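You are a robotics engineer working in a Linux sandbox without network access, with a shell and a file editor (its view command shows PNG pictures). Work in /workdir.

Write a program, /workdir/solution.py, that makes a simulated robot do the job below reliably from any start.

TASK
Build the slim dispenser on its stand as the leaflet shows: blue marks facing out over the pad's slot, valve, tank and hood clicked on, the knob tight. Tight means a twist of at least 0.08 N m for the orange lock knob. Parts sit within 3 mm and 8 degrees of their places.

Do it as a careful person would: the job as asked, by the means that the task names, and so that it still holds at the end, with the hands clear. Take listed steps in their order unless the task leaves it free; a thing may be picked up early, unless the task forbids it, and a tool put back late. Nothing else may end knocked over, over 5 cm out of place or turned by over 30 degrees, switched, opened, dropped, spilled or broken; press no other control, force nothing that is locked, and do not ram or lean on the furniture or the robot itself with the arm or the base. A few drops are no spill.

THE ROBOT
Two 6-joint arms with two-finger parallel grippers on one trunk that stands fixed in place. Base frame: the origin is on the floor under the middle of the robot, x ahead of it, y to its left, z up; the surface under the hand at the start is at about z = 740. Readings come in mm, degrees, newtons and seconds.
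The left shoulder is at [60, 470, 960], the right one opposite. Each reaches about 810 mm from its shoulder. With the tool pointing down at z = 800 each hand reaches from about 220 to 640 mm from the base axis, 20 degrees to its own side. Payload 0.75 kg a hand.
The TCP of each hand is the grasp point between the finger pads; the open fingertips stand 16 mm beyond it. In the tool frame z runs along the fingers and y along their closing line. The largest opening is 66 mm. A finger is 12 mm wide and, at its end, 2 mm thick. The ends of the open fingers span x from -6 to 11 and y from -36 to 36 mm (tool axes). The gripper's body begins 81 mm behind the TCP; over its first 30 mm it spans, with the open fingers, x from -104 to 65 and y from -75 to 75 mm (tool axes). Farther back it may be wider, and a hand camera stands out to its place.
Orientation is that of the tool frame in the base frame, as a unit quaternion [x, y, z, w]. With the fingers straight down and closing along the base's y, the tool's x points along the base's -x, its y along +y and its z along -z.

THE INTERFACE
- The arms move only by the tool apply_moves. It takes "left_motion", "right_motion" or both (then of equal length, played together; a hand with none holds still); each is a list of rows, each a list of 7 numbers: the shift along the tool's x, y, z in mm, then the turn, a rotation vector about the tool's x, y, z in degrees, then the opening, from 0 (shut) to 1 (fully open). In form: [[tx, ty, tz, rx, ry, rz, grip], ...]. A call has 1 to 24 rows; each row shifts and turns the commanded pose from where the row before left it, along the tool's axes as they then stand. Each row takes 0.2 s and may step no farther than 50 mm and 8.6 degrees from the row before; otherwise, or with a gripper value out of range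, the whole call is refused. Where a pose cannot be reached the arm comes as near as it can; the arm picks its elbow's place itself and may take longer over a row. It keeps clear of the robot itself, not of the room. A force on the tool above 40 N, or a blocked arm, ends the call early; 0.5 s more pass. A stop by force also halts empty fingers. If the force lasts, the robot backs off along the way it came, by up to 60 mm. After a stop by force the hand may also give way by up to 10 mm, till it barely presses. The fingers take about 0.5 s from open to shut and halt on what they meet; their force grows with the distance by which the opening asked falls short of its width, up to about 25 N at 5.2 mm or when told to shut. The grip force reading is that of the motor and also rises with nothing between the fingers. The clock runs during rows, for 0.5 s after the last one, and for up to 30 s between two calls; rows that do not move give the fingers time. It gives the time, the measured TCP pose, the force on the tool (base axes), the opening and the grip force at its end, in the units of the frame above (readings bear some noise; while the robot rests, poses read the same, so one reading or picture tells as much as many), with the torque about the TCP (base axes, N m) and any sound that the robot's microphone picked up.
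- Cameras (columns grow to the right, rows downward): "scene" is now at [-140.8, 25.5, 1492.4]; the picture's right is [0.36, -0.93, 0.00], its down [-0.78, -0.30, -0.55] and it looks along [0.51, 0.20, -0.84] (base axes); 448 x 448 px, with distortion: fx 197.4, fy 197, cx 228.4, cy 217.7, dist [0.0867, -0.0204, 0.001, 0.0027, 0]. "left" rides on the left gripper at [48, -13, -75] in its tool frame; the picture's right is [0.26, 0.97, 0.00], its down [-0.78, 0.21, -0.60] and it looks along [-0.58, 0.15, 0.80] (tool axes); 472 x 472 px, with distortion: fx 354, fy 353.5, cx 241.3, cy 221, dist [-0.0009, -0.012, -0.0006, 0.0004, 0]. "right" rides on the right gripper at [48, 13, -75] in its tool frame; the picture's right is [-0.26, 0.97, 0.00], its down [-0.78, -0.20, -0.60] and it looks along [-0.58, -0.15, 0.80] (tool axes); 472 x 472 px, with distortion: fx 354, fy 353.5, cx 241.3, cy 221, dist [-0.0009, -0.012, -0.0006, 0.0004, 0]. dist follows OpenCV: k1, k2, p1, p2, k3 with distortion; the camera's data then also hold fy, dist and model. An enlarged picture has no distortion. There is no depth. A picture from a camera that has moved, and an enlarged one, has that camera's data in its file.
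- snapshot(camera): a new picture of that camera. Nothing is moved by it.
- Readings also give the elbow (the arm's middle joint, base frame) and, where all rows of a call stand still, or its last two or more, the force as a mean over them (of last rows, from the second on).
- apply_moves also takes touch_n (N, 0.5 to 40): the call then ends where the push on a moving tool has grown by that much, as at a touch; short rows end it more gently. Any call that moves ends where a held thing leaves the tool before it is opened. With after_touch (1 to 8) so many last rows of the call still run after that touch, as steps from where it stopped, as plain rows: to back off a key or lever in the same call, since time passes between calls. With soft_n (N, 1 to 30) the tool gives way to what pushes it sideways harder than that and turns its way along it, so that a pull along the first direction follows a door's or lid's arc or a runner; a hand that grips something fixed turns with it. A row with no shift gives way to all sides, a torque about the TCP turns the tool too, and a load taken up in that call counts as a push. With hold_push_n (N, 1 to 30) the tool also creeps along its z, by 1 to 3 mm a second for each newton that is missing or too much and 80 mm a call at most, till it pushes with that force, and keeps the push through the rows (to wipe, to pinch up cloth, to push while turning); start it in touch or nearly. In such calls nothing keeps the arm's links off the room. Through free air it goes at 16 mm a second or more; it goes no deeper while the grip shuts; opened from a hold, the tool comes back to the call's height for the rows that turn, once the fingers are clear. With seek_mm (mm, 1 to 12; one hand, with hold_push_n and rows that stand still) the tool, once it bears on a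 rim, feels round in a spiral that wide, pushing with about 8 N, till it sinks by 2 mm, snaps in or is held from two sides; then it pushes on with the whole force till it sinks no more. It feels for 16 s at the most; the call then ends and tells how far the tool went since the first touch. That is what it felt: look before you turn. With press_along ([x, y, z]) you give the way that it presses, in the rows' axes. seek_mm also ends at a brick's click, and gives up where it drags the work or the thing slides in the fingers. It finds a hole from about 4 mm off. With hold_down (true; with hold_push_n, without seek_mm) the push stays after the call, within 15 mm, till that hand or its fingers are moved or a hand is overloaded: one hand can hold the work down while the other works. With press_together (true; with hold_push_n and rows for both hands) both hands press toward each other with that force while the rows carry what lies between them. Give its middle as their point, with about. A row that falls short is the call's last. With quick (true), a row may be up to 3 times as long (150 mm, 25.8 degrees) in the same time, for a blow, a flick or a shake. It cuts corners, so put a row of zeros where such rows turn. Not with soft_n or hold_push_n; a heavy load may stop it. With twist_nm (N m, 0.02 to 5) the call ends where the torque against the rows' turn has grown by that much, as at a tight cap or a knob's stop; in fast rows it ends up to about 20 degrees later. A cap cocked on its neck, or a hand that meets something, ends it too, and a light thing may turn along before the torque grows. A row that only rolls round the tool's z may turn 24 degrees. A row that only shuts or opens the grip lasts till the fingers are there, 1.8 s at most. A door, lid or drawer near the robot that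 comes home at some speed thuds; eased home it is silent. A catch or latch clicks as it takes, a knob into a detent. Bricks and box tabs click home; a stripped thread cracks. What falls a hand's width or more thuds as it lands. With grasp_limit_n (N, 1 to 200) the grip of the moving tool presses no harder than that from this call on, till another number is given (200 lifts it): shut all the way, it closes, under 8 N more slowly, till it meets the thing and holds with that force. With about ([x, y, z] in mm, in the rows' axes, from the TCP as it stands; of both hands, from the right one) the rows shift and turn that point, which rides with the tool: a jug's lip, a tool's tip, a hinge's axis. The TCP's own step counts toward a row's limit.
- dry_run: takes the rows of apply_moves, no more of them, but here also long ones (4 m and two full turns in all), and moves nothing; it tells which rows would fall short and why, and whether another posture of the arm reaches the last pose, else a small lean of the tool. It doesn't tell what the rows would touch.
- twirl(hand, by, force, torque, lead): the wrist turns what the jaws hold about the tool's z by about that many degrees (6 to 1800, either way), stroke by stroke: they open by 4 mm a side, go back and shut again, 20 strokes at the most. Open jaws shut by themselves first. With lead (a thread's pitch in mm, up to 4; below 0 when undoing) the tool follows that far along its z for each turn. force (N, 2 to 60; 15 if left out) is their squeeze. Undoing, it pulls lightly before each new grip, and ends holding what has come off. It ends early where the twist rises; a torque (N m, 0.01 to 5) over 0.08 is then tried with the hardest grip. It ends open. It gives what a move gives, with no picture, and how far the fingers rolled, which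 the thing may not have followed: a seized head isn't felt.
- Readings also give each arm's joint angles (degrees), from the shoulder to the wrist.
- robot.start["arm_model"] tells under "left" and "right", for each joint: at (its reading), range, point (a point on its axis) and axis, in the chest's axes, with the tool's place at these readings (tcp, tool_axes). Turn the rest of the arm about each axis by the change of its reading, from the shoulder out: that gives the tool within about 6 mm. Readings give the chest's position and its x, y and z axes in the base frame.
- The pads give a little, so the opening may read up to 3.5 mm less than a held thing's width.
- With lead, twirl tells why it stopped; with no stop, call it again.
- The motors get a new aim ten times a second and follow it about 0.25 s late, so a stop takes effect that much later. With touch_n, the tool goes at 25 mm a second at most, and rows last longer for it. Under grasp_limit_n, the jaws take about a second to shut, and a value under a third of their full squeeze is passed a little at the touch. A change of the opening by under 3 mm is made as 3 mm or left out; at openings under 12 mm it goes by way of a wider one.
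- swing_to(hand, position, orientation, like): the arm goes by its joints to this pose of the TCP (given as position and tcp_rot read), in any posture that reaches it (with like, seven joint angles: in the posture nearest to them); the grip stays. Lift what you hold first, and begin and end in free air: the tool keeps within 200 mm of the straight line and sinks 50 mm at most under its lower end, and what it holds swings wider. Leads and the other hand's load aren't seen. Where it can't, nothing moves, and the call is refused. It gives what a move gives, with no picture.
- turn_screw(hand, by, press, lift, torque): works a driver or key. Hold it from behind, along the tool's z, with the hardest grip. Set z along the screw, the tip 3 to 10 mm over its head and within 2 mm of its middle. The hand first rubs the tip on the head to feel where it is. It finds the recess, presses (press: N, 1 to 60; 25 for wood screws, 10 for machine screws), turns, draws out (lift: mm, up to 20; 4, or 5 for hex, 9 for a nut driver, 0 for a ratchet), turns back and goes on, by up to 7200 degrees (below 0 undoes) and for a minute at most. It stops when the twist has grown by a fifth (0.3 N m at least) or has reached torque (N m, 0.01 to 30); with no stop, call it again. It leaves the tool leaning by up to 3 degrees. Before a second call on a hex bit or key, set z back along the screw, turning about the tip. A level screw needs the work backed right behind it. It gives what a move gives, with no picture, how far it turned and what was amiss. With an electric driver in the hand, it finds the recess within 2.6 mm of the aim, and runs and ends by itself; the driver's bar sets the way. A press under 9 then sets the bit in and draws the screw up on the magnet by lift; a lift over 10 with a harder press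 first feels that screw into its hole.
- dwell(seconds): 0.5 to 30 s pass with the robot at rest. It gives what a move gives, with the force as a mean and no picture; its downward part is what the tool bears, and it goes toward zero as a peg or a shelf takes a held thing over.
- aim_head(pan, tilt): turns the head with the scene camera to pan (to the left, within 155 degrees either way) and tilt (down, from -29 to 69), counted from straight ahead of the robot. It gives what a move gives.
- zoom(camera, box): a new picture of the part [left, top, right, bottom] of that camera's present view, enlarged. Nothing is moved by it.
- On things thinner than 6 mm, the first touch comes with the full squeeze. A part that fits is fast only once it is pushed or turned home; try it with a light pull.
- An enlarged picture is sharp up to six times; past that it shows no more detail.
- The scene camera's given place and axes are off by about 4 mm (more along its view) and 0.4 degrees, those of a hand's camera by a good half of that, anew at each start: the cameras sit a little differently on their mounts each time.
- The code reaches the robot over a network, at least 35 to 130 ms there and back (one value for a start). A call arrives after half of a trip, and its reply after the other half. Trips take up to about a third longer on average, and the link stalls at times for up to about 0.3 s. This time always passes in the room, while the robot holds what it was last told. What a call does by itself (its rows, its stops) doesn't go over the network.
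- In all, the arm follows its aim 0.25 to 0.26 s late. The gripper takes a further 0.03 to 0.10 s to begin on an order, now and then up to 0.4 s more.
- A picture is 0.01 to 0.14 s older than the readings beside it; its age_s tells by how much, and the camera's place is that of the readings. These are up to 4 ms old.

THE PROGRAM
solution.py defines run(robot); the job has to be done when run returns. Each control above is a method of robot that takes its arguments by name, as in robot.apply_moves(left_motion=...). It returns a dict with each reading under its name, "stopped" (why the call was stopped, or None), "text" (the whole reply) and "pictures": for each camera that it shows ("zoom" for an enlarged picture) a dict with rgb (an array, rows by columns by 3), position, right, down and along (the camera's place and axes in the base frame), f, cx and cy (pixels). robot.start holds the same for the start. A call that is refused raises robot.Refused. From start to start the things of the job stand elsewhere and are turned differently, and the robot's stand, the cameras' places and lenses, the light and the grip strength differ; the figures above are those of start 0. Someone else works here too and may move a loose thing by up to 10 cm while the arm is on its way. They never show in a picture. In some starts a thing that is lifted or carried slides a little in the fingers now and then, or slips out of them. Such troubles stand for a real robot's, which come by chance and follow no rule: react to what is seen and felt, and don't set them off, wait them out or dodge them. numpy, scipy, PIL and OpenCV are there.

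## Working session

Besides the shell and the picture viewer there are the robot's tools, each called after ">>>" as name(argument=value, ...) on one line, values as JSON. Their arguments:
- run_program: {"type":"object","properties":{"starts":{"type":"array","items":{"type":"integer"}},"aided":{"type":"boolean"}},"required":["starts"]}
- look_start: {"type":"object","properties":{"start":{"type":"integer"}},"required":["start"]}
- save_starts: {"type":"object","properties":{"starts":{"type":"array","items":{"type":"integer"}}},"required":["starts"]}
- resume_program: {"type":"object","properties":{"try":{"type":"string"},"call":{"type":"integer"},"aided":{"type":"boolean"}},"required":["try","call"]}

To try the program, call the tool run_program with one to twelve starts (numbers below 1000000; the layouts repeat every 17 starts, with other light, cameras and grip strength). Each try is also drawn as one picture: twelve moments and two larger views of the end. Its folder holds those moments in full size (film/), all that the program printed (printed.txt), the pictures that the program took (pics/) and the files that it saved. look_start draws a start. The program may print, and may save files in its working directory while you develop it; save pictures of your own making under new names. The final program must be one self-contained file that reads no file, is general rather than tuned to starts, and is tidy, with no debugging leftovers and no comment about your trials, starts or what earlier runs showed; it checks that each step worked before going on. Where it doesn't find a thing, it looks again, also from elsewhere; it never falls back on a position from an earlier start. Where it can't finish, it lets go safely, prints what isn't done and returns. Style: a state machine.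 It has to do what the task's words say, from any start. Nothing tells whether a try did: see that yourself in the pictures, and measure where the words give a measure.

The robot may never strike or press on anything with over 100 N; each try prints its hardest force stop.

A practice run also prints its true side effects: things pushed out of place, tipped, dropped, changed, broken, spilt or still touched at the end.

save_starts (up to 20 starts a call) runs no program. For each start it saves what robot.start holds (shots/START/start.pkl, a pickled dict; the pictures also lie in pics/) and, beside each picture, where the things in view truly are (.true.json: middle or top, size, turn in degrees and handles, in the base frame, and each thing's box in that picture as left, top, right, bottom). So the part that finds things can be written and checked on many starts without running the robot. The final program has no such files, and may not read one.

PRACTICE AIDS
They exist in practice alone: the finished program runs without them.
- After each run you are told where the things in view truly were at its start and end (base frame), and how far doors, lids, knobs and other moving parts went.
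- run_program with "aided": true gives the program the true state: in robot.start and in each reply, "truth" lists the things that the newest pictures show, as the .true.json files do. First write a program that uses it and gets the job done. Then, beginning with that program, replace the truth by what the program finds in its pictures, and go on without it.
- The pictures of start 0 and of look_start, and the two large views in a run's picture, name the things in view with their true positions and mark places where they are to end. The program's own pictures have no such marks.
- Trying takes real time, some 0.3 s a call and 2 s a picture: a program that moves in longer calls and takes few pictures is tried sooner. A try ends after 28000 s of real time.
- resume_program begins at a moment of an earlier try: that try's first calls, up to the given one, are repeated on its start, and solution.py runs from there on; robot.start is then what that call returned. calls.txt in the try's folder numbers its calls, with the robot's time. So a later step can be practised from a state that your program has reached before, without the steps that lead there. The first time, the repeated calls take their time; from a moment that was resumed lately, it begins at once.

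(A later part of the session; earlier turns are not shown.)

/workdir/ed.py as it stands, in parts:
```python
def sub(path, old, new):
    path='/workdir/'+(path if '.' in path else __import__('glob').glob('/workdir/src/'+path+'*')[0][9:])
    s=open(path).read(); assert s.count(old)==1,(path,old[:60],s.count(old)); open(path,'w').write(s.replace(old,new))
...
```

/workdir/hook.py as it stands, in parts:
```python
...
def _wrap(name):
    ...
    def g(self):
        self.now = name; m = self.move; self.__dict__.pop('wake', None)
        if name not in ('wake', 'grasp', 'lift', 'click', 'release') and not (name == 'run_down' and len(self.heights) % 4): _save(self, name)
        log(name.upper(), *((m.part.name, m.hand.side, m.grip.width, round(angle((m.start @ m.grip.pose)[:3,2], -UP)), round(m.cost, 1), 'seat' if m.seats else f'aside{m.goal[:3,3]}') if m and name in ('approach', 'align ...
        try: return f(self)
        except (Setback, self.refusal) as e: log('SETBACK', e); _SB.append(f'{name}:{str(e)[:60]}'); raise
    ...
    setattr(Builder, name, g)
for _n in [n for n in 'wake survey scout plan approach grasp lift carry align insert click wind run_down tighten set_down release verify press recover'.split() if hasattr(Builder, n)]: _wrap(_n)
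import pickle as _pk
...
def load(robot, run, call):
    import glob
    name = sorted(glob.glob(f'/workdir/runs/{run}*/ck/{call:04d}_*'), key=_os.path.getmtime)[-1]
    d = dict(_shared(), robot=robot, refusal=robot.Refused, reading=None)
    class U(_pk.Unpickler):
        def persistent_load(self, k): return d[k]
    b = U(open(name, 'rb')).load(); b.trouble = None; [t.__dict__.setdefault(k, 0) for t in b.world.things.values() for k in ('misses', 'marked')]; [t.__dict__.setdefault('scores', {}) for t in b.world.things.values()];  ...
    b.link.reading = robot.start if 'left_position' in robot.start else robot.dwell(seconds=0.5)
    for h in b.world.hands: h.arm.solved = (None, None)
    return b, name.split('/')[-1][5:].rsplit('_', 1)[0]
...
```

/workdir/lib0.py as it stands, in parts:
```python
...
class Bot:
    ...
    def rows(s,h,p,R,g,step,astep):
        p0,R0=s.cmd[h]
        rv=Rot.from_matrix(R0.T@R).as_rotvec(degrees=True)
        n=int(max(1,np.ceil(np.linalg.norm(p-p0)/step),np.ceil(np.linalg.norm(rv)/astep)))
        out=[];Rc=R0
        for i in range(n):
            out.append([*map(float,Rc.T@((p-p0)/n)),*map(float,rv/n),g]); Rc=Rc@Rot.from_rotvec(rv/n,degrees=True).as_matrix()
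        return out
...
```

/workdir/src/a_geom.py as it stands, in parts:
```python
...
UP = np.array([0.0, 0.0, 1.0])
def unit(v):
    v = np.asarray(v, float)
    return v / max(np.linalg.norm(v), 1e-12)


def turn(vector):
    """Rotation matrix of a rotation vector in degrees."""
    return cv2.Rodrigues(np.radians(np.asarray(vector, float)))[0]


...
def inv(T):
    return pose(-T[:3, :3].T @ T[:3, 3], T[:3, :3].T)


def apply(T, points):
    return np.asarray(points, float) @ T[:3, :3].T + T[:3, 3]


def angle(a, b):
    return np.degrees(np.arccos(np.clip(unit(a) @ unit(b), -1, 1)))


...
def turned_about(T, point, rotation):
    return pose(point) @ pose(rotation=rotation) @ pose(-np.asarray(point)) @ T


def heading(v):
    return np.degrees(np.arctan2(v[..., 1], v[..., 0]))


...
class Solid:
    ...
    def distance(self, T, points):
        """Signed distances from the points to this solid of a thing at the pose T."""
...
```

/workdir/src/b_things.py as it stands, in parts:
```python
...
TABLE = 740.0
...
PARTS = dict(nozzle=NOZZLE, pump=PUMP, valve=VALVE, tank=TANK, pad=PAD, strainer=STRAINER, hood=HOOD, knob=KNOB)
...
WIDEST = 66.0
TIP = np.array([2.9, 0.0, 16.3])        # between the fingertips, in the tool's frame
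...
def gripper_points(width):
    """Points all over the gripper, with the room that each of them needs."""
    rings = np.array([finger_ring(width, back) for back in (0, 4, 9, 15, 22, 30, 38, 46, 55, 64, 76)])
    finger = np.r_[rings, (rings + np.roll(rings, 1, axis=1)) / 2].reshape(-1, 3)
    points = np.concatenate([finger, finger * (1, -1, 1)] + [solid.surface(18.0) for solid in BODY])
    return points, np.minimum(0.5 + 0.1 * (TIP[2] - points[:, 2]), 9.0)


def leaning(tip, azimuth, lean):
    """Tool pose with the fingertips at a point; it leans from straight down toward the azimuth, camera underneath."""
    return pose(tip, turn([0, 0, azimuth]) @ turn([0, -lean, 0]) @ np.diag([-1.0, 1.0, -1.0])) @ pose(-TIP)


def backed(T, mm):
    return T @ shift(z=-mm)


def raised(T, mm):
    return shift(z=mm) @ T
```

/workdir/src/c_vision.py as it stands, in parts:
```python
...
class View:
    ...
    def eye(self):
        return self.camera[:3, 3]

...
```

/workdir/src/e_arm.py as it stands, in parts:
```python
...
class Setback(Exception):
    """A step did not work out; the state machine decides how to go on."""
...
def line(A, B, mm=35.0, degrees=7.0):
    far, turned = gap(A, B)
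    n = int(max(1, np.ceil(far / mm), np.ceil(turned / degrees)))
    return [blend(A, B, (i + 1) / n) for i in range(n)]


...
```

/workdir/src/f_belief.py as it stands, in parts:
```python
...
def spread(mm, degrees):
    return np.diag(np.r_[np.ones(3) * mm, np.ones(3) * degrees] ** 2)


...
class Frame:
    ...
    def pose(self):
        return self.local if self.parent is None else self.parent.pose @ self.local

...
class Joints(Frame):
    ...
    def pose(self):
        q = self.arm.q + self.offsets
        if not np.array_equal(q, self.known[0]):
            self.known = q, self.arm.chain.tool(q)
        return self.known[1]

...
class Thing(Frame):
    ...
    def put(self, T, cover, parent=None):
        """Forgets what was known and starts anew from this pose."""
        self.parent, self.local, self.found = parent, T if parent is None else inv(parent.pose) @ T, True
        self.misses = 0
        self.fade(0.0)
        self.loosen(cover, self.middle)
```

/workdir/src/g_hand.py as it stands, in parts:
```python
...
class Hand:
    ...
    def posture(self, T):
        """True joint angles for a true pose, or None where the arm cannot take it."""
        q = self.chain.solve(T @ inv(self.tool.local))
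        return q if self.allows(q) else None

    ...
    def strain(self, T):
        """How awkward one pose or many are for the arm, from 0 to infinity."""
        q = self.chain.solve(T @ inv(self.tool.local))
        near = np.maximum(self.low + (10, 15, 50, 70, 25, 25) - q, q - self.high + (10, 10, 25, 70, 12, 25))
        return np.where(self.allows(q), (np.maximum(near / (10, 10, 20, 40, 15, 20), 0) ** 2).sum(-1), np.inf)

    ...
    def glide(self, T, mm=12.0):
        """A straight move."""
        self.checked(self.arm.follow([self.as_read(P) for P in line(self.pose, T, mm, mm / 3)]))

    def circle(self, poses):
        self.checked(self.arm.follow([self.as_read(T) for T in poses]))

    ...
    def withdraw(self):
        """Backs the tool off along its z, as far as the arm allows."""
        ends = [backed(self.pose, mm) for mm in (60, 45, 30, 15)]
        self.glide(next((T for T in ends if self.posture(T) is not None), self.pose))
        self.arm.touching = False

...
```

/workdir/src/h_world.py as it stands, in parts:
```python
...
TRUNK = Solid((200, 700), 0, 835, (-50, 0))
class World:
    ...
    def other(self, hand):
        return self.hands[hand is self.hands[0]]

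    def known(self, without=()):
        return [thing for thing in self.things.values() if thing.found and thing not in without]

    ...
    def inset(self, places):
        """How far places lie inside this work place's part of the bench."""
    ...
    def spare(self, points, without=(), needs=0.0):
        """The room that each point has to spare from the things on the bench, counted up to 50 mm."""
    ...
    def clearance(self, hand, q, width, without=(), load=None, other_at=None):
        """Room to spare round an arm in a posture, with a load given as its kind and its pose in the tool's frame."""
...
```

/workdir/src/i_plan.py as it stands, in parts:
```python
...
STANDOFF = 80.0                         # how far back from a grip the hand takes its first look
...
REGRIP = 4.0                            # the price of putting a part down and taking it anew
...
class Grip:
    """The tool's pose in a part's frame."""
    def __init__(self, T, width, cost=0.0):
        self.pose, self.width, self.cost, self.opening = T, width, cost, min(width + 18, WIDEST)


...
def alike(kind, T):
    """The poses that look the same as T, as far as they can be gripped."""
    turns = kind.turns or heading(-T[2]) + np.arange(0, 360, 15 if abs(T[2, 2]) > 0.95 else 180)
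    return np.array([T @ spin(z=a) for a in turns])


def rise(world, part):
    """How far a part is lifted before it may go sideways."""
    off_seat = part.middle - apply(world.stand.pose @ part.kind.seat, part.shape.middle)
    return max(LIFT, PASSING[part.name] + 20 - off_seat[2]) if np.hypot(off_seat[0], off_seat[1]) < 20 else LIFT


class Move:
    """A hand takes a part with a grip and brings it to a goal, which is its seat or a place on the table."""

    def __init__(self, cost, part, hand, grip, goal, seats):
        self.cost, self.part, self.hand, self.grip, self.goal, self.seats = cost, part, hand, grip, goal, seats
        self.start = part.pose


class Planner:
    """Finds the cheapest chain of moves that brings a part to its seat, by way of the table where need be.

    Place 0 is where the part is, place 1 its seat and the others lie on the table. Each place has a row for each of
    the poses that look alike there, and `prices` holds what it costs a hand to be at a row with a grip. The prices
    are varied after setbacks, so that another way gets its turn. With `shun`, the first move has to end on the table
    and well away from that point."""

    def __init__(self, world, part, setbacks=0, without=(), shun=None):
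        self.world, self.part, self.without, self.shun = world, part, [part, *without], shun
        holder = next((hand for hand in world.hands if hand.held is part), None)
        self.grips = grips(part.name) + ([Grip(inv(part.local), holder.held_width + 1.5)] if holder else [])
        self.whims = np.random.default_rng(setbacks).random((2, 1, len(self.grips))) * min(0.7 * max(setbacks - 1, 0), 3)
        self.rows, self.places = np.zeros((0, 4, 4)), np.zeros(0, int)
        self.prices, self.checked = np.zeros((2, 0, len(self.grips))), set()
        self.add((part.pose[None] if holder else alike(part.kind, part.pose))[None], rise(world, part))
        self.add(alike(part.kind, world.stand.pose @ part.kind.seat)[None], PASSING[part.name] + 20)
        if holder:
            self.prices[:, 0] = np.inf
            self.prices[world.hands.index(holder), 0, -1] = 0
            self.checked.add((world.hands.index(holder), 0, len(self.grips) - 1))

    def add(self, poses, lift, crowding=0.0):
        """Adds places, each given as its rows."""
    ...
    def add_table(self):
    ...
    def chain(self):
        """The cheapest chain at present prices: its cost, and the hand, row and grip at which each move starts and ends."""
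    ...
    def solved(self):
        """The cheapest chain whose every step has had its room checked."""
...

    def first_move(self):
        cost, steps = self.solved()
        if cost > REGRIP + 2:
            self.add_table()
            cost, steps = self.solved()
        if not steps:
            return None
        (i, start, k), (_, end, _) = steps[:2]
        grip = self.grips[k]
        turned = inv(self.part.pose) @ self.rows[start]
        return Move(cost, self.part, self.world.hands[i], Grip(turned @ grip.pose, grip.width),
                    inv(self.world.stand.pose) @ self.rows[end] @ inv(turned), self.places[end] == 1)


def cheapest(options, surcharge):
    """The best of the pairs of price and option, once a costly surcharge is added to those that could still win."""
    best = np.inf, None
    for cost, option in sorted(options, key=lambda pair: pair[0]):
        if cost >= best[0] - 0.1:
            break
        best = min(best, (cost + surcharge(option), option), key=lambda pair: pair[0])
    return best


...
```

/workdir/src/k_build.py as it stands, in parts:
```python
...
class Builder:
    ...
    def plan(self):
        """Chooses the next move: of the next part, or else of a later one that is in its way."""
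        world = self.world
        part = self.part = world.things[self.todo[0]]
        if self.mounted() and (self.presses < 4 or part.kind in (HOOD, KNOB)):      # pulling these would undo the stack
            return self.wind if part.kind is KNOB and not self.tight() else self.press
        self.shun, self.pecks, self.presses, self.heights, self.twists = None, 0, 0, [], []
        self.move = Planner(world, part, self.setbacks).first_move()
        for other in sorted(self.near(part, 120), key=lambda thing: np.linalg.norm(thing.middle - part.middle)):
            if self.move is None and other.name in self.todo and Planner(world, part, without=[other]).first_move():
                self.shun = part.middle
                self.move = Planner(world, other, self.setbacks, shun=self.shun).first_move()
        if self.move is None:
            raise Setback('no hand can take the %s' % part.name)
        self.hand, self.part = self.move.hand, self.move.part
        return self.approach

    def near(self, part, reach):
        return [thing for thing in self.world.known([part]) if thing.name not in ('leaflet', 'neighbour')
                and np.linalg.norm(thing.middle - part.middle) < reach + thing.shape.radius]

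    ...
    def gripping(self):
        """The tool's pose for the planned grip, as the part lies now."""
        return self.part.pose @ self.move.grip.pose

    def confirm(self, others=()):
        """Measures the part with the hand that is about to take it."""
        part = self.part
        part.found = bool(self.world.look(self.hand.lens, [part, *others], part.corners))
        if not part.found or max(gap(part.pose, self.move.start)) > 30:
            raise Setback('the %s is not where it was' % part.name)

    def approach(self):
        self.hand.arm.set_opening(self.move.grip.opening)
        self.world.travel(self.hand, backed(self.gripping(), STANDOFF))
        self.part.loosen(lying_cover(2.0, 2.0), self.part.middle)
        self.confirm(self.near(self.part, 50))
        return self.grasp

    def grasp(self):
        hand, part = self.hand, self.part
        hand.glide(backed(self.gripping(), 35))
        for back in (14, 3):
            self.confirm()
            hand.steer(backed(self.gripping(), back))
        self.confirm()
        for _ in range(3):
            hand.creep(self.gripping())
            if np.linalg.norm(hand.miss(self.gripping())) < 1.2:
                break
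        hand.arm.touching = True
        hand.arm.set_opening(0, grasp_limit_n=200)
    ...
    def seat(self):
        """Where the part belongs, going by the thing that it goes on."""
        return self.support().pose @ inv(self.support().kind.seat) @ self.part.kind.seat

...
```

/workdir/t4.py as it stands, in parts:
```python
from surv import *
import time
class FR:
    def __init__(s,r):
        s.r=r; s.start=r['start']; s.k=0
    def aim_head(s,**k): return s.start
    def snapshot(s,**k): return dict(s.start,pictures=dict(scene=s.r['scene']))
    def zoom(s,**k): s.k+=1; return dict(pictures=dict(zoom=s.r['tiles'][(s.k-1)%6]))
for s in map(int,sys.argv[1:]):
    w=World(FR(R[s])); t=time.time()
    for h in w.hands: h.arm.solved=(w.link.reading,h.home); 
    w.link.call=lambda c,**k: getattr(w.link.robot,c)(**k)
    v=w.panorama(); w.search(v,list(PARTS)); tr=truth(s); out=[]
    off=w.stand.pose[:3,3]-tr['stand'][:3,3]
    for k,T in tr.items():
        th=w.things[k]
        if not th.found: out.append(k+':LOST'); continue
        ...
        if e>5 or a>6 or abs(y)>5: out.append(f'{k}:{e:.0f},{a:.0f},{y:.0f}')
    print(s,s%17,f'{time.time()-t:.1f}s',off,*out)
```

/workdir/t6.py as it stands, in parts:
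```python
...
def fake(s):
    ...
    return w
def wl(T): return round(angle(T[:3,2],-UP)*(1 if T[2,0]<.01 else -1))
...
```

View /workdir/shots/8/pics/000_scene.png

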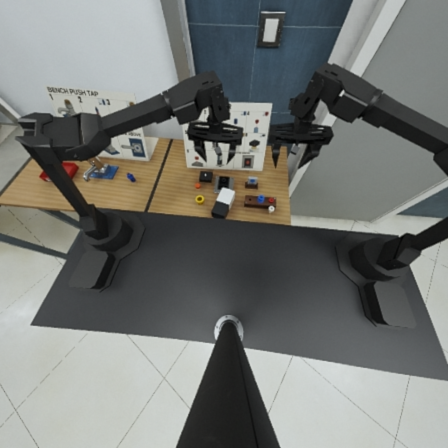

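```bash
cd /workdir && cat > t23.py <<'E'
from t6 import *
np.set_printoptions(suppress=True, precision=1, linewidth=200)
s=int(sys.argv[1]); w=fake(s); p=w.things['tank']
print(p.middle, p.pose[:3,2], p.pose[:3,0], [(t.name,t.middle) for t in w.known()])
P=Planner(w,p)
for k,g in enumerate(P.grips):
  for i in (0,1):
    if np.isfinite(P.prices[i,0,k]) and P.prices[i,0,k]<12:
        h=w.hands[i]; T=P.rows[0]@g.pose; out=[]
        for Q in [backed(T,x) for x in (0,10,30,55,80)]+[raised(T,35)]:
            q=h.posture(Q)
            if q is None: out.append('-'); continue
            pts,needs=gripper_points(g.opening); pts=apply(Q,pts)
            d={t.name:min((s.distance(t.pose,pts)-needs).min() for s in t.kind.solids) for t in w.known([p])}
            d['trunk']=(TRUNK.distance(np.eye(4),pts)-needs).min(); d['table']=(pts[:,2]-needs).min()-TABLE
            n=min(d,key=d.get); out.append(f'{n}{d[n]:.0f}/{w.clearance(h,q,g.opening,[p],None,w.other(h).home):.0f}')
        print(i,g.width,round(angle(T[:3,2],-UP)),T[2,0].round(1),round(P.prices[i,0,k],1),*out)
print([(g.width, round(angle(g.pose[:3,2],-UP))) for g in P.grips if g.width==59])
E
python t23.py 8
```

```text
[292.  76. 768.] [ 1.  -0.3  0. ] [-0.3 -1.   0. ] [('stand', array([425.,  90., 766.])), ('rack', array([ 325. , -100. ,  757.2])), ('holder', array([435. , -55. , 750.3])), ('leaflet', array([606.5, 103.2, 874.5])), ('nozzle', array([ 282., -152.,  760.])), ('pump', array([ 325., -100.,  784.])), ('valve', array([ 325. , -150. ,  775.5])), ('tank', array([292.,  76., 768.])), ('pad', array([434.9, -55. , 775.5])), ('strainer', array([302. , 195. , 758.5])), ('hood', array([461., 192., 757.])), ('knob', array([400., 227., 747.])), ('neighbour', array([526.2, 740. , 872.2]))]
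0 59 20 0.3 6.4 stand-6/-6 stand-7/-7 stand9/9 stand34/34 stand59/50 stand16/16
0 3 35 -0.6 1.3 trunk-39/-38 trunk-36/-36 trunk-30/-30 trunk-10/-9 trunk4/5 trunk-20/-20
0 3 35 -0.6 1.1 trunk-47/-47 trunk-46/-46 trunk-30/-30 trunk-11/-10 trunk-5/-4 trunk-20/-20
1 3 35 -0.6 3.3 trunk-47/-47 trunk-46/-46 trunk-30/-30 trunk-11/-10 trunk-5/-5 trunk-20/-20
0 3 45 -0.7 1.3 trunk-51/-51 trunk-49/-49 trunk-50/-50 trunk-32/-32 trunk-14/-14 trunk-33/-33
0 3 45 -0.7 1.3 trunk-59/-58 trunk-56/-56 trunk-50/-50 trunk-32/-32 trunk-15/-15 trunk-36/-36
0 3 55 -0.8 2.3 trunk-64/-64 trunk-61/-61 trunk-62/-62 trunk-56/-56 trunk-41/-41 trunk-43/-42
0 3 55 -0.8 1.6 trunk-70/-70 trunk-67/-67 trunk-70/-70 trunk-56/-56 trunk-41/-41 trunk-48/-48
0 59 20 -0.3 4.6 stand-7/-7 stand-7/-6 stand9/10 stand34/34 stand59/50 stand16/16
0 3 35 0.6 1.6 trunk-71/-71 trunk-63/-63 trunk-46/-46 trunk-26/-26 trunk-7/-7 trunk-36/-36
1 3 35 0.6 4.1 trunk-71/-71 trunk-63/-62 trunk-46/-46 trunk-26/-26 trunk-7/-7 trunk-36/-36
0 3 35 0.6 1.8 trunk-71/-71 trunk-63/-63 trunk-46/-46 trunk-26/-26 trunk-5/-5 trunk-36/-36
0 3 45 0.7 2.0 trunk-86/-86 trunk-87/-87 trunk-73/-73 trunk-55/-55 trunk-38/-38 trunk-59/-59
0 3 45 0.7 2.0 trunk-81/-81 trunk-77/-77 trunk-73/-73 trunk-55/-55 trunk-38/-38 trunk-59/-59
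[(59, 0), (59, 15), (59, 15), (59, 25), (59, 25), (59, 35), (59, 35), (59, 45), (59, 45), (59, 55), (59, 55), (59, 70), (59, 70), (59, 0), (59, 15), (59, 15), (59, 25), (59, 25), (59, 35), (59, 35), (59, 45), (59, 45), (59, 55), (59, 55), (59, 70), (59, 70)]
```

```bash
cd /workdir && cat ed.py && cat t4.py | head -30 && cat src/d_kin.py
```

```text
def sub(path, old, new):
    path='/workdir/'+(path if '.' in path else __import__('glob').glob('/workdir/src/'+path+'*')[0][9:])
    s=open(path).read(); assert s.count(old)==1,(path,old[:60],s.count(old)); open(path,'w').write(s.replace(old,new))
def cut(path, start, end, new):
    """replaces from start up to (not including) end"""
    path='/workdir/'+(path if '.' in path else __import__('glob').glob('/workdir/src/'+path+'*')[0][9:])
    s=open(path).read(); assert s.count(start)==1,(path,start,s.count(start)); i=s.index(start); j=s.index(end,i+1) if end else len(s); open(path,'w').write(s[:i]+new+s[j:])
from surv import *
import time
class FR:
    def __init__(s,r):
        s.r=r; s.start=r['start']; s.k=0
    def aim_head(s,**k): return s.start
    def snapshot(s,**k): return dict(s.start,pictures=dict(scene=s.r['scene']))
    def zoom(s,**k): s.k+=1; return dict(pictures=dict(zoom=s.r['tiles'][(s.k-1)%6]))
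for s in map(int,sys.argv[1:]):
    w=World(FR(R[s])); t=time.time()
    for h in w.hands: h.arm.solved=(w.link.reading,h.home); 
    w.link.call=lambda c,**k: getattr(w.link.robot,c)(**k)
    v=w.panorama(); w.search(v,list(PARTS)); tr=truth(s); out=[]
    off=w.stand.pose[:3,3]-tr['stand'][:3,3]
    for k,T in tr.items():
        th=w.things[k]
        if not th.found: out.append(k+':LOST'); continue
        e=np.linalg.norm(th.middle-apply(T,th.shape.middle)-off); a=angle(th.pose[:3,2],T[:3,2]); y=0 if th.kind.turns is None else wrap(heading(th.pose[:3,0])-heading(T[:3,0]),360/len(th.kind.turns))
        if e>5 or a>6 or abs(y)>5: out.append(f'{k}:{e:.0f},{a:.0f},{y:.0f}')
    print(s,s%17,f'{time.time()-t:.1f}s',off,*out)
# --------------------------------------------------------------------------- arm kinematics

TURNING = [0, 1, 3, 4, 5, 6]        # the joints that move, out of the seven that are read


class Chain:
    """Six turning joints with a ball wrist, in the base frame."""

    def __init__(self, model, chest):
        self.at = np.array(model['at'], float)[TURNING]
        self.limits = np.array(model['range'], float)[TURNING]
        self.points = apply(chest, np.array(model['point'], float)[TURNING])
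        self.axes = np.array([unit(chest[:3, :3] @ a) for a in np.array(model['axis'], float)[TURNING]])
        u, _, vt = np.linalg.svd(np.array(model['tool_axes'], float).T)
        self.home = chest @ pose(model['tcp'], u @ vt)
        self.shoulder, elbow, wrist = self.points[1], self.points[2], self.points[4]
        self.upper, self.lower = np.linalg.norm(elbow - self.shoulder), np.linalg.norm(wrist - elbow)
        self.wrist = apply(inv(self.home), wrist)
        self.bend = angle(elbow - self.shoulder, wrist - elbow)
        self.rise = 90 - angle(elbow - self.shoulder, UP)
        self.azimuth = heading(wrist - self.shoulder)
        self.forearm = np.c_[self.axes[3], self.axes[2], np.cross(self.axes[3], self.axes[2])]
        self.outward = np.sign(self.axes[3] @ (wrist - elbow))

    def links(self, q):
        """How each link has moved from its place in the model."""
        T, moves = np.eye(4), []
        for point, axis, change in zip(self.points, self.axes, q - self.at):
            R = turn(axis * change)
            T = T @ pose(point - R @ point, R)
            moves.append(T)
        return moves

    def tool(self, q):
        return self.links(q)[-1] @ self.home

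    def jacobian(self, q):
        """Shift (mm) and turn (degrees) of the tool per degree of each joint."""
        moves = self.links(q)
        tcp = (moves[-1] @ self.home)[:3, 3]
        axes = np.array([T[:3, :3] @ a for T, a in zip(moves, self.axes)])
        points = np.array([apply(T, p) for T, p in zip(moves, self.points)])
        return np.r_[np.radians(np.cross(axes, tcp - points)).T, axes.T]

    def solve(self, T):
        """Joint angles for one pose or many, elbow up and wrist bent down; NaN where a pose lies out of reach."""
        R = T[..., :3, :3]
        reach = R @ self.wrist + T[..., :3, 3] - self.shoulder
        far = np.linalg.norm(reach, axis=-1)
        far = np.where((120 < far) & (far < self.upper + self.lower - 0.5), far, np.nan)
        bend = np.degrees(np.arccos((far ** 2 - self.upper ** 2 - self.lower ** 2) / (2 * self.upper * self.lower)))
        rise = np.degrees(np.arcsin(reach[..., 2] / far)
                          + np.arccos((far ** 2 + self.upper ** 2 - self.lower ** 2) / (2 * far * self.upper)))
        waist = wrap(heading(reach) - self.azimuth) * np.sign(self.axes[0, 2])
        shoulder, elbow = self.rise - rise, bend - self.bend
        arm = turns_about(self.axes[0], waist) @ turns_about(self.axes[1], shoulder + elbow)
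        along, out, side = np.moveaxis((R[..., None, :, 2] @ arm @ self.forearm)[..., 0, :] * self.outward, -1, 0)
        roll = np.degrees(np.arctan2(out, -side)) - self.at[3]
        pitch = np.degrees(np.arccos(np.clip(along, -1, 1))) - self.at[4]
        bent = arm @ turns_about(self.axes[3], roll) @ turns_about(self.axes[4], pitch)
        x, turned = self.home[:3, 0], (R[..., None, :, 0] @ bent)[..., 0, :]
        twist = wrap(self.at[5] + np.degrees(np.arctan2(turned @ np.cross(self.axes[5], x), turned @ x))) - self.at[5]
        return self.at + np.stack([waist, shoulder, elbow, roll, pitch, twist], -1)


def chest_of(reading):
    return pose(reading['chest position'], np.array(reading['chest axes'], float).T)


def tool_of(reading, side):
    return pose(reading[side + '_position'], Rotation.from_quat(reading[side + '_tcp_rot']).as_matrix())
```

```bash
cd /workdir && cat src/c_vision.py
```

```text
# --------------------------------------------------------------------------- pictures

PAINTS = dict(                          # ranges of hue, saturation and value
    blue=((203, 236), (0.36, 2), (0.15, 2)), brown=((10, 29), (0.3, 0.72), (0.05, 0.52)),
    dark=((-99, 999), (-1, 0.48), (-1, 0.5)), grey=((-99, 999), (-1, 0.24), (0.26, 0.82)),
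    steel=((-99, 999), (-1, 0.23), (0.2, 2)), white=((-99, 999), (-1, 0.25), (0.45, 2)),
    orange=((10, 31), (0.64, 2), (0.33, 2)), red=((-12, 10), (0.55, 2), (0.15, 2)),
    yellow=((32, 60), (0.65, 2), (0.15, 2)), wood=((28, 47), (0.22, 0.66), (0.3, 2)))
SHRINK = 3                              # coarse searches run on a picture this many times smaller


def agreement(hsv, paint, slack=0.0):
    """How well colours agree with a paint, from 0 to 1. Slack allows for deep shade, coloured light and glare."""
    low, high = np.array(PAINTS[paint], np.float32).T
    inside = np.minimum(hsv - low + np.float32([8, 0.15, 0.3]) * slack, high - hsv + np.float32([8, 0.15, 0]) * slack)
    glare = 0.6 * agreement(hsv, 'steel') if slack and paint == 'dark' else 0
    return np.maximum(np.clip(inside / np.float32([4, 0.08, 0.08]) + 0.5, 0, 1).min(-1), glare)


class Fixed:
    def __init__(self, T):
        self.pose = T


class View:
    """One picture without distortion; `frame.pose` tells where its camera is."""

    def __init__(self, picture, frame=None):
        self.rgb = np.ascontiguousarray(picture['rgb'])
        self.f, self.centre = float(picture['f']), np.array([picture['cx'], picture['cy']], float)
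        self.size = np.array(self.rgb.shape[1::-1])
        self.frame = frame or Fixed(camera_of(picture))
        self.soft = cv2.GaussianBlur(self.rgb.astype(np.float32), (0, 0), 0.8)
        self.hsv = cv2.cvtColor(self.soft / 255, cv2.COLOR_RGB2HSV)
        self.hsv[..., 0] = wrap(self.hsv[..., 0] - 120) + 120
        self.maps = {}

    @property
    def camera(self):
        return self.frame.pose

    @property
    def eye(self):
        return self.camera[:3, 3]

    def project(self, points):
        local = apply(inv(self.camera), points)
        depth = np.maximum(local[..., 2], 1.0)
        return self.centre + self.f * local[..., :2] / depth[..., None], depth

    def ray(self, uv):
        return self.camera[:3, :3] @ unit(np.r_[(np.asarray(uv) - self.centre) / self.f, 1])

    def at_height(self, uv, z):
        ray = self.ray(uv)
        return self.eye + ray * (z - self.eye[2]) / min(ray[2], -0.01)

    def within(self, uv, margin=3):
        return ((uv > margin) & (uv < self.size - 1 - margin)).all(-1)

    def paint(self, name):
        if name not in self.maps:
            self.maps[name] = agreement(self.hsv, name)
        return self.maps[name]

    def colours(self, uv):
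        u, v = uv.round().astype(int).T
        return self.hsv[v, u]

    def coarse(self, name):
        """A shrunken map with a blank border, of a paint or of the edges across one of eight directions."""
        if ('coarse', name) not in self.maps:
            found = self.edge_maps() if name not in PAINTS else {name: shrunk(self.paint(name))}
            self.maps.update({('coarse', key): np.pad(m, 200) for key, m in found.items()})
        return self.maps['coarse', name]

    def edge_maps(self):
        small = shrunk(np.sqrt(self.soft + 4) * 16)
        gx, gy = cv2.Sobel(small, cv2.CV_32F, 1, 0) / 8, cv2.Sobel(small, cv2.CV_32F, 0, 1) / 8
        best = (gx ** 2 + gy ** 2).argmax(2)[..., None]
        gx, gy = np.take_along_axis(gx, best, 2)[..., 0], np.take_along_axis(gy, best, 2)[..., 0]
        power, way = gx ** 2 + gy ** 2, np.arctan2(gy, gx)
        power = power / (power + 4.0 ** 2)
        return {k: cv2.GaussianBlur(power * (np.cos(way - k * np.pi / 8) ** 6 - 0.22), (0, 0), 0.8) for k in range(8)}


def blocked(eye, points, blockers):
    """Which points lie behind any of the blockers, given as pairs of shape and pose."""
    hidden = np.zeros(len(points), bool)
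    for shape, T in blockers:
        source, local = apply(inv(T), eye), apply(inv(T), points)
        rays = local - source
        share = np.clip(rays @ (shape.middle - source) / (rays ** 2).sum(1), 0, 1)
        near = ~hidden & (np.linalg.norm(source + share[:, None] * rays - shape.middle, axis=1) < shape.radius)
        if near.any():
            hidden[near] = shape.hides(source, local[near])
    return hidden


def shrunk(image):
    rows, columns = np.array(image.shape[:2]) // SHRINK
    return cv2.resize(image[:rows * SHRINK, :columns * SHRINK], (columns, rows), interpolation=cv2.INTER_AREA)


def camera_of(picture):
    u, _, vt = np.linalg.svd(np.c_[picture['right'], picture['down'], picture['along']])
    return pose(picture['position'], u @ vt)


def joined(tiles):
    """One picture out of several enlarged parts of the same view."""
    f = np.mean([t['f'] for t in tiles])
    corners = np.array([[(0 - t['cx'], 0 - t['cy']), np.array(t['rgb'].shape[1::-1]) - (t['cx'], t['cy'])] for t in tiles])
    corners = corners * f / np.array([t['f'] for t in tiles])[:, None, None]
    low, high = corners[:, 0].min(0), corners[:, 1].max(0)
    rgb = np.zeros((*(high - low).astype(int)[::-1], 3), np.uint8)
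    for tile, corner in zip(tiles, corners[:, 0]):
        cv2.warpAffine(tile['rgb'], np.c_[np.eye(2) * f / tile['f'], corner - low], rgb.shape[1::-1], rgb,
                       cv2.INTER_LINEAR, cv2.BORDER_TRANSPARENT)
    return dict(tiles[0], rgb=rgb, f=f, cx=-low[0], cy=-low[1])


# --------------------------------------------------------------------------- fitting shapes to pictures

class Trace:
    """The visible edges of a shape in one view, with the picture's edges found near them."""

    def __init__(self, view, shape, T, blockers=(), spacing=5.0, margin=3):
        eye = apply(inv(T), view.eye)
        depth = np.linalg.norm(eye - shape.middle)
        self.edges, self.shares = shape.edge_samples(eye, max(spacing * depth / view.f, shape.radius / 45))
        points, ways = shape.on_edges(self.edges, self.shares)
        own = ~shape.hides(eye, points)
        keep = own & view.within(view.project(apply(T, points))[0], margin)
        keep[keep] = ~blocked(view.eye, apply(T, points[keep]), blockers)
        self.share_seen = keep.sum() / max(own.sum(), 1)
        self.view, self.points, self.ways = view, points[keep], ways[keep]
        self.edges, self.shares = self.edges[keep], self.shares[keep]
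        self.place(T)

    def place(self, T):
        self.uv = self.view.project(apply(T, self.points))[0]
        along = self.view.project(apply(T, self.points + 0.1 * self.ways))[0] - self.uv
        self.along = along / np.maximum(np.linalg.norm(along, axis=1), 1e-9)[:, None]
        self.across = self.along[:, ::-1] * (1, -1)

    def search(self, reach, keep=4):
        """Finds the strongest steps in colour across each edge, up to `reach` pixels from it."""
        steps = np.arange(-reach - 2, reach + 3, dtype=float)
        grid = self.uv[:, None] + steps[None, :, None] * self.across[:, None]
        profile = sum(cv2.remap(self.view.soft, (grid + t * self.along[:, None]).astype(np.float32), None,
                                cv2.INTER_LINEAR, borderMode=cv2.BORDER_REPLICATE) for t in (-3, -1.5, 0, 1.5, 3)) / 5
        slope = np.linalg.norm(profile[:, 2:] - profile[:, :-2], axis=2) / 2
        left, mid, right = slope[:, :-2], slope[:, 1:-1], slope[:, 2:]
        peaks = np.where((mid >= left) & (mid > right), mid, 0) * 8 / np.sqrt(profile[:, 2:-2].mean(2) + 4)
        best = np.argsort(-peaks, axis=1)[:, :keep]
        fine = (left - right) / np.minimum(2 * (left - 2 * mid + right), -1e-6)
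        self.offsets = steps[2:-2][best] + np.clip(np.take_along_axis(fine, best, 1), -0.5, 0.5)
        height = np.take_along_axis(peaks, best, 1)
        self.strength = height ** 2 / (height ** 2 + 3.0 ** 2) * np.sqrt(height / np.maximum(height[:, :1], 1e-6))

    def errors(self, points, scale):
        """Signed distances in pixels from the projected points to the likeliest found edges, and their weights."""
        moved_by = np.einsum('ij,ij->i', self.view.project(points)[0] - self.uv, self.across)
        errors = self.offsets - moved_by[:, None]
        weights = self.strength / (1 + (errors / scale) ** 2) ** 2
        best = weights.argmax(1)[:, None]
        return np.take_along_axis(errors, best, 1)[:, 0], np.take_along_axis(weights, best, 1)[:, 0]

    def slopes(self, points, pivot):
        """Change of those distances per mm of shift and per degree of turn about the pivot."""
        camera = self.view.camera
        local = apply(inv(camera), points)
        g = np.c_[self.across, -np.einsum('ij,ij->i', self.across, local[:, :2]) / local[:, 2]]
        g = (g * self.view.f / local[:, 2:]) @ camera[:3, :3].T
        return np.c_[g, np.radians(np.cross(points - pivot, g))]


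def painted(view, shape, T, blockers, count=80):
    """Pixels that should show the shape's faces, with their paints."""
    points, paints = shape.face_samples(apply(inv(T), view.eye), count)
    points = apply(T, points)
    keep = ~blocked(view.eye, points, blockers)
    return view.project(points[keep])[0], paints[keep]


def change(shape, A, B):
    """Shift of the shape's middle and turn about it, from pose A to pose B."""
    return np.r_[apply(B, shape.middle) - apply(A, shape.middle), turn_of(B @ inv(A))]


def changed(shape, T, step):
    return pose(step[:3]) @ turned_about(T, apply(T, shape.middle), turn(step[3:]))


class Fit:
    """A shape's pose fitted to the edges in a view, starting at T. `cover` is the covariance of its change from
    the prior pose. `weight` and `pull` hold what the picture alone says, as a quadratic about the result."""

    def __init__(self, view, shape, T, cover, prior=None, blockers=(), reaches=(10, 6, 4, 2)):
        prior = T if prior is None else prior
        stiffness = np.linalg.inv(cover + np.eye(6) * 1e-6)
        self.pose, self.score, self.likeness, self.share_seen = T, 0.0, 0.0, 0.0
        self.edges = self.paint = 0.0
        per_mm = view.f / view.project(apply(T, shape.middle))[1]
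        for i, reach in enumerate(reaches):
            if i % 2 == 0:
                trace = Trace(view, shape, T, blockers)
            if len(trace.points) < 12:
                return
            trace.place(T)
            trace.search(reach)
            for scale in (0.8, 0.6, 0.4, 0.4):
                points = apply(T, trace.points)
                errors, weights = trace.errors(points, max(reach * scale, 0.25 * per_mm, 1.0))
                J = trace.slopes(points, apply(T, shape.middle))
                weights = weights / ((0.6 * reach) ** 2 + (0.3 * per_mm) ** 2)
                self.weight, pull = J.T @ (J * weights[:, None]), J.T @ (errors * weights)
                step = np.linalg.solve(stiffness + self.weight, pull - stiffness @ change(shape, prior, T))
                T, self.pull = changed(shape, T, step), pull - self.weight @ step
        self.pose, self.share_seen = T, trace.share_seen
        self.edges = float(trace.errors(apply(T, trace.points), max(2.0, 0.45 * per_mm))[1].mean())
        spots, paints = painted(view, shape, T, blockers)
        inside = view.within(spots, 0)
        colours, paints = view.colours(spots[inside]), paints[inside]
        strict, self.paint = (sum(agreement(colours[paints == paint], paint, slack).sum() for paint in set(paints))
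                              / max(len(paints), 1) for slack in (0.0, 1.0))
        self.score = self.edges * min(1.0, strict + 0.2)
        self.likeness = self.edges * min(1.0, self.paint + 0.4)


def slide(view, shape, T, reach_mm, blockers=(), count=3):
    """Slides the shape's edges and paints over the picture. Returns the best scores, each with the ray on which
    the shape's middle then lies."""
    uv, depth = view.project(apply(T, shape.middle))
    reach = int(min(reach_mm * view.f / depth / SHRINK, 60)) + 1
    trace = Trace(view, shape, T, blockers, 6.0, -reach * SHRINK // 2)
    spots, paints = painted(view, shape, T, blockers, 50)
    if len(trace.points) < 10 or not len(spots):
        return []
    ways = np.round(np.arctan2(trace.across[:, 1], trace.across[:, 0]) / np.pi * 8).astype(int) % 8
    score = np.zeros((2 * reach + 1,) * 2, np.float32)
    for places, names, weight in ((trace.uv, ways, 1.0), (spots, paints, 0.5)):
        corners = np.round(np.clip(places + 0.5, -300, view.size + 300) / SHRINK - 0.5).astype(int) + 200 - reach
        for (u, v), name in zip(corners, names):
            score += view.coarse(name)[v:v + 2 * reach + 1, u:u + 2 * reach + 1] * (weight / len(names))
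    found = []
    for _ in range(count):
        v, u = np.unravel_index(score.argmax(), score.shape)
        found.append((float(score[v, u]) * trace.share_seen ** 0.3, view.ray(uv + (np.array([u, v]) - reach) * SHRINK)))
        score[max(v - 3, 0):v + 4, max(u - 3, 0):u + 4] = -1
    return found


def blobs(view, paint, size, height, allowed, blockers, count):
    """Places at that height where a patch of the paint, about that many mm across, stands out."""
    depth = np.linalg.norm(view.at_height(view.size / 2, height) - view.eye)
    sigma = 0.3 * size * view.f / depth / SHRINK
    small = view.paint(paint).copy()
    for shape, T in blockers:
        for quad in view.project(apply(T, shape.quads))[0]:
            cv2.fillConvexPoly(small, quad.round().astype(np.int32), 0)
    small = shrunk(small)
    strength = cv2.GaussianBlur(small, (0, 0), sigma) - 0.6 * cv2.GaussianBlur(small, (0, 0), 2.5 * sigma)
    rows, columns = np.nonzero((strength > 0.06) & (strength == cv2.dilate(strength, np.ones((2 * int(sigma) + 3,) * 2))))
    order = np.argsort(-strength[rows, columns])
    places = [view.at_height((np.array([columns[i], rows[i]]) + 0.5) * SHRINK, height) for i in order]
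    return [place for place in places if allowed(place)][:count]


def table_outline(view):
    """The outline of the bench's top in the base frame's x and y."""
    wood = cv2.morphologyEx(shrunk(view.paint('wood')), cv2.MORPH_OPEN, np.ones((5, 5))) > 0.7
    _, labels, sizes, _ = cv2.connectedComponentsWithStats(wood.astype(np.uint8))
    large = 1 + np.nonzero(sizes[1:, cv2.CC_STAT_AREA] > 0.03 * wood.sum())[0]
    corners = cv2.convexHull(np.argwhere(np.isin(labels, large))[:, ::-1].astype(np.int32))[:, 0]
    return np.float32([view.at_height((uv + 0.5) * SHRINK, TABLE)[:2] for uv in corners])


def lying_cover(mm=15.0, degrees=8.0):
    return np.diag([mm, mm, 0.3, 0.1, 0.1, degrees]) ** 2


def best_placed(view, shape, starts, reach_mm, blockers, reaches=(7, 5, 3, 2)):
    """The best fit of a shape that keeps its height and tilt, out of several rough poses."""
    trials = []
    for T in starts:
        middle = apply(T, shape.middle)
        trials += [(score, pose(view.eye + ray * (middle[2] - view.eye[2]) / ray[2] - middle) @ T)
                   for score, ray in slide(view, shape, T, reach_mm, blockers, 2)]
    trials.sort(key=lambda trial: -trial[0])
    fits = [Fit(view, shape, T, lying_cover(), blockers=blockers, reaches=reaches) for _, T in trials[:6]]
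    return max(fits, key=merit, default=None)


def merit(fit):
    return fit.score * min(1.0, 0.4 + fit.share_seen)


def hunt(view, kind, rests, allowed, blockers):
    """Fits for a thing that lies somewhere on the table in one of the given ways, the best first."""
    shape, fits = kind.shape, []
    main = shape.paints == kind.main
    heart = np.average(shape.middles[main], axis=0, weights=shape.areas[main])
    size = np.median(np.ptp(shape.quads[main].reshape(-1, 3), axis=0))
    for rest in rests:
        span = 360 if abs(rest[2, 2]) < 0.99 else 360 // len(kind.turns) if kind.turns else 1
        turned = [spin(z=yaw) @ rest for yaw in range(0, span, 12)]
        for place in blobs(view, kind.main, size, TABLE + apply(rest, heart)[2], allowed, blockers, 6):
            fits.append(best_placed(view, shape, [pose(place - apply(T, heart)) @ T for T in turned], 10 + size / 2, blockers))
    return sorted((fit for fit in fits if fit and allowed(apply(fit.pose, shape.middle))), key=merit, reverse=True)
```

```bash
cd /workdir && cp -r src src_042 && cat > e1.py <<'E'
from ed import *
sub('i','''    """A hand takes a part with a grip and brings it to a goal, which is its seat or a place on the table."""

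    def __init__(self, cost, part, hand, grip, goal, seats):
        self.cost, self.part, self.hand, self.grip, self.goal, self.seats = cost, part, hand, grip, goal, seats
        self.start = part.pose
''','''    """A hand takes a part with a grip and brings it to a goal, which is its seat or a place on the table; or it
    shoves the part with its fingers shut, along a path that is given in the part's frame."""

    def __init__(self, cost, part, hand, grip, goal=None, seats=False, path=()):
        self.cost, self.part, self.hand, self.grip, self.goal, self.seats = cost, part, hand, grip, goal, seats
        self.start, self.path = part.pose, path
''')
sub('i','''self.pose, self.width, self.cost, self.opening = T, width, cost, min(width + 18, WIDEST)''',
 '''self.pose, self.width, self.cost, self.opening = T, width, cost, width and min(width + 18, WIDEST)''')
sub('i','''    and well away from that point."""

    def __init__(self, world, part, setbacks=0, without=(), shun=None):''','''    and well away from that point. With `starts`, the part is taken to be at whichever of those poses suits best."""

    def __init__(self, world, part, setbacks=0, without=(), shun=None, starts=()):''')
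sub('i','''        self.add((part.pose[None] if holder else alike(part.kind, part.pose))[None], rise(world, part))
''','''        here = [part.pose[None]] if holder else [alike(part.kind, T) for T in starts or [part.pose]]
        self.add(np.concatenate(here)[None], rise(world, part))
''')
sub('i','''    def first_move(self):
        cost, steps = self.solved()
        if cost > REGRIP + 2:
            self.add_table()
            cost, steps = self.solved()
        if not steps:
''','''    def best(self):
        cost, steps = self.solved()
        if cost <= REGRIP + 2:
            return cost, steps
        self.add_table()
        return self.solved()

    def first_move(self):
        cost, steps = self.best()
        if not steps:
''')
sub('i','''def cheapest(options, surcharge):''','''def shoves(world, part):
    """The ways in which shut fingers can slide or swing a part over the table, each as the hand, the tool's poses
    and the pose in which the part is likely to end. Pushed off its middle, it turns about a point on the other side."""
    half, level = (part.shape.high - part.shape.low) / 2, np.argsort(abs(part.pose[2, :3]))[:2]
    for (i, j), side, share in product((level, level[::-1]), (1, -1), (-0.8, 0.001, 0.8)):
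        way, off = side * unit(part.pose[:3, i] * (1, 1, 0)), share * half[j] * unit(part.pose[:3, j] * (1, 1, 0))
        pivot = part.middle - off * np.mean(half[level] ** 2) / (off @ off)
        tip = part.middle + off - way * (half[i] + 7)
        rate = np.degrees(1 / np.cross(tip - pivot, way)[2])
        swings = [turned_about(np.eye(4), pivot, turn(UP * rate * mm)) for mm in range(0, 130, 10)]
        swings = list(takewhile(lambda M: min(world.spare(apply(M @ part.pose, part.kind.surface), [part]).min() + 8,
                                              world.inset(apply(M, part.middle)) - 30) > 0, swings))
        for hand, lean in product(world.hands, (0, 20)):
            def roomy(T, without=(part,)):
                return hand.strain(T) < 3 and world.clearance(hand, hand.posture(T), 0, without, None, world.other(hand).home) > 1

            ahead = heading(tip - hand.chain.shoulder)
            start = leaning(tip - 18 * way, ahead, lean)
            if roomy(start, ()) and roomy(backed(start, STANDOFF), ()):
                path = list(takewhile(roomy, (leaning(apply(M, tip), ahead, lean) for M in swings)))
                yield from ((hand, [start] + path[:n + 1], swings[n] @ part.pose) for n in range(3, len(path)))


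def best_shove(world, part, setbacks):
    """The shove after which a part is easiest to bring to its seat."""
    options = list(shoves(world, part))
    planner = Planner(world, part, setbacks, starts=[end for _, _, end in options])
    cost, steps = planner.best()
    if not options or not steps:
        return None
    hand, path, _ = options[steps[0][1] * len(options) // np.sum(planner.places == 0)]
    return Move(cost, part, hand, Grip(inv(part.pose) @ path[0], 0), path=inv(part.pose) @ path)


def cheapest(options, surcharge):''')
sub('k','''        if self.move is None:
            raise Setback('no hand can take the %s' % part.name)
''','''        self.move = self.move or best_shove(world, part, self.setbacks)
        if self.move is None:
            raise Setback('no hand can take the %s' % part.name)
''')
sub('k','''        self.confirm(self.near(self.part, 50))
        return self.grasp
''','''        self.confirm(self.near(self.part, 50))
        return self.shove if len(self.move.path) else self.grasp

    def shove(self):
        """Pushes a part that no hand can take to where one can."""
        hand, part = self.hand, self.part
        hand.glide(backed(self.gripping(), 40))
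        self.confirm()
        hand.glide(self.gripping(), 8)
        hand.arm.touching, path = True, part.pose @ self.move.path
        part.found, self.setbacks = False, self.setbacks + 1
        hand.circle([T for a, b in zip(path, path[1:]) for T in line(a, b, 6)] + [path[-2]])
        hand.withdraw()
        return self.survey
''')
sub('hook.py',"'wake survey scout plan approach grasp","'wake survey scout plan approach shove grasp")
sub('hook.py',"f'aside{m.goal[:3,3]}')","'shove' if len(m.path) else f'aside{m.goal[:3,3]}')")
sub('hook.py',"b.trouble = None;","b.trouble = None; b.move and b.move.__dict__.setdefault('path', ());")
E
python e1.py && cat > t24.py <<'E'
from t6 import *
np.set_printoptions(suppress=True, precision=1, linewidth=200)
s=int(sys.argv[1]); w=fake(s); p=w.things['tank']
for k in ('nozzle','pump','valve'): w.things[k].put(w.stand.pose@PARTS[k].seat,spread(1,1))
t=time.time(); o=list(shoves(w,p)); print(len(o), time.time()-t)
last={}
for h,path,end in o: last[(h.side,tuple(apply(path[0],TIP).round()),wl(path[0]))]=(len(path),apply(path[-1],TIP),apply(end,p.shape.middle),heading(end[:3,2]))
for k,v in last.items(): print(k[0],np.array(k[1]),k[2],*v)
m=best_shove(w,p,0); print(time.time()-t, m and (m.cost,m.hand.side,[apply(p.pose@T,TIP) for T in m.path[[0,-1]]]))
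E
head -5 surv.py; python t24.py 8
```

```text
from dev import *
def mosaic(tiles):
    f=np.mean([t['f'] for t in tiles]); lo=np.min([-np.array([t['cx'],t['cy']])/t['f'] for t in tiles],0)*f; hi=np.max([(447-np.array([t['cx'],t['cy']]))/t['f'] for t in tiles],0)*f
    size=tuple((hi-lo).astype(int)); out=np.zeros((size[1],size[0],3),np.uint8)
    for t in tiles:
48 0.8243603706359863
left [307. 132. 768.] 20 8 [286.9  56.7 768. ] [276.4  18.1 768. ] -15.076063594762264
left [218.  36. 768.] 0 10 [245.3 132.9 768. ] [313.4 107.1 768. ] -54.06490931288047
right [218.  36. 768.] 0 5 [224.8  84.6 768. ] [297.5  89.3 768. ] -29.649340992330185
right [218.  36. 768.] 20 10 [245.3 132.9 768. ] [313.4 107.1 768. ] -54.06490931288047
left [277.  20. 768.] 0 9 [299.8 104.9 768. ] [310.1 143.6 768. ] -14.911259139444033
right [277.  20. 768.] 0 5 [289.5  66.3 768. ] [299.8 105.  768. ] -14.961968202618873
right [277.  20. 768.] 20 9 [299.8 104.9 768. ] [310.1 143.6 768. ] -14.911259139444033
left [336.   4. 768.] 0 6 [357.6  60.  768. ] [293.7  95.1 768. ] 4.53245465644023
right [336.   4. 768.] 20 6 [357.6  60.  768. ] [293.7  95.1 768. ] 4.53245465644023
left [383.  24. 768.] 0 12 [254.6  39.4 768. ] [223.7 120.9 768. ] -51.607065546784845
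right [383.  24. 768.] 20 12 [254.6  39.4 768. ] [223.7 120.9 768. ] -51.607065546784845
1.8225269317626953 (np.float64(3.2393828571625978), 'left', [array([382.8,  24.3, 768. ]), array([254.6,  39.4, 768. ])])
```

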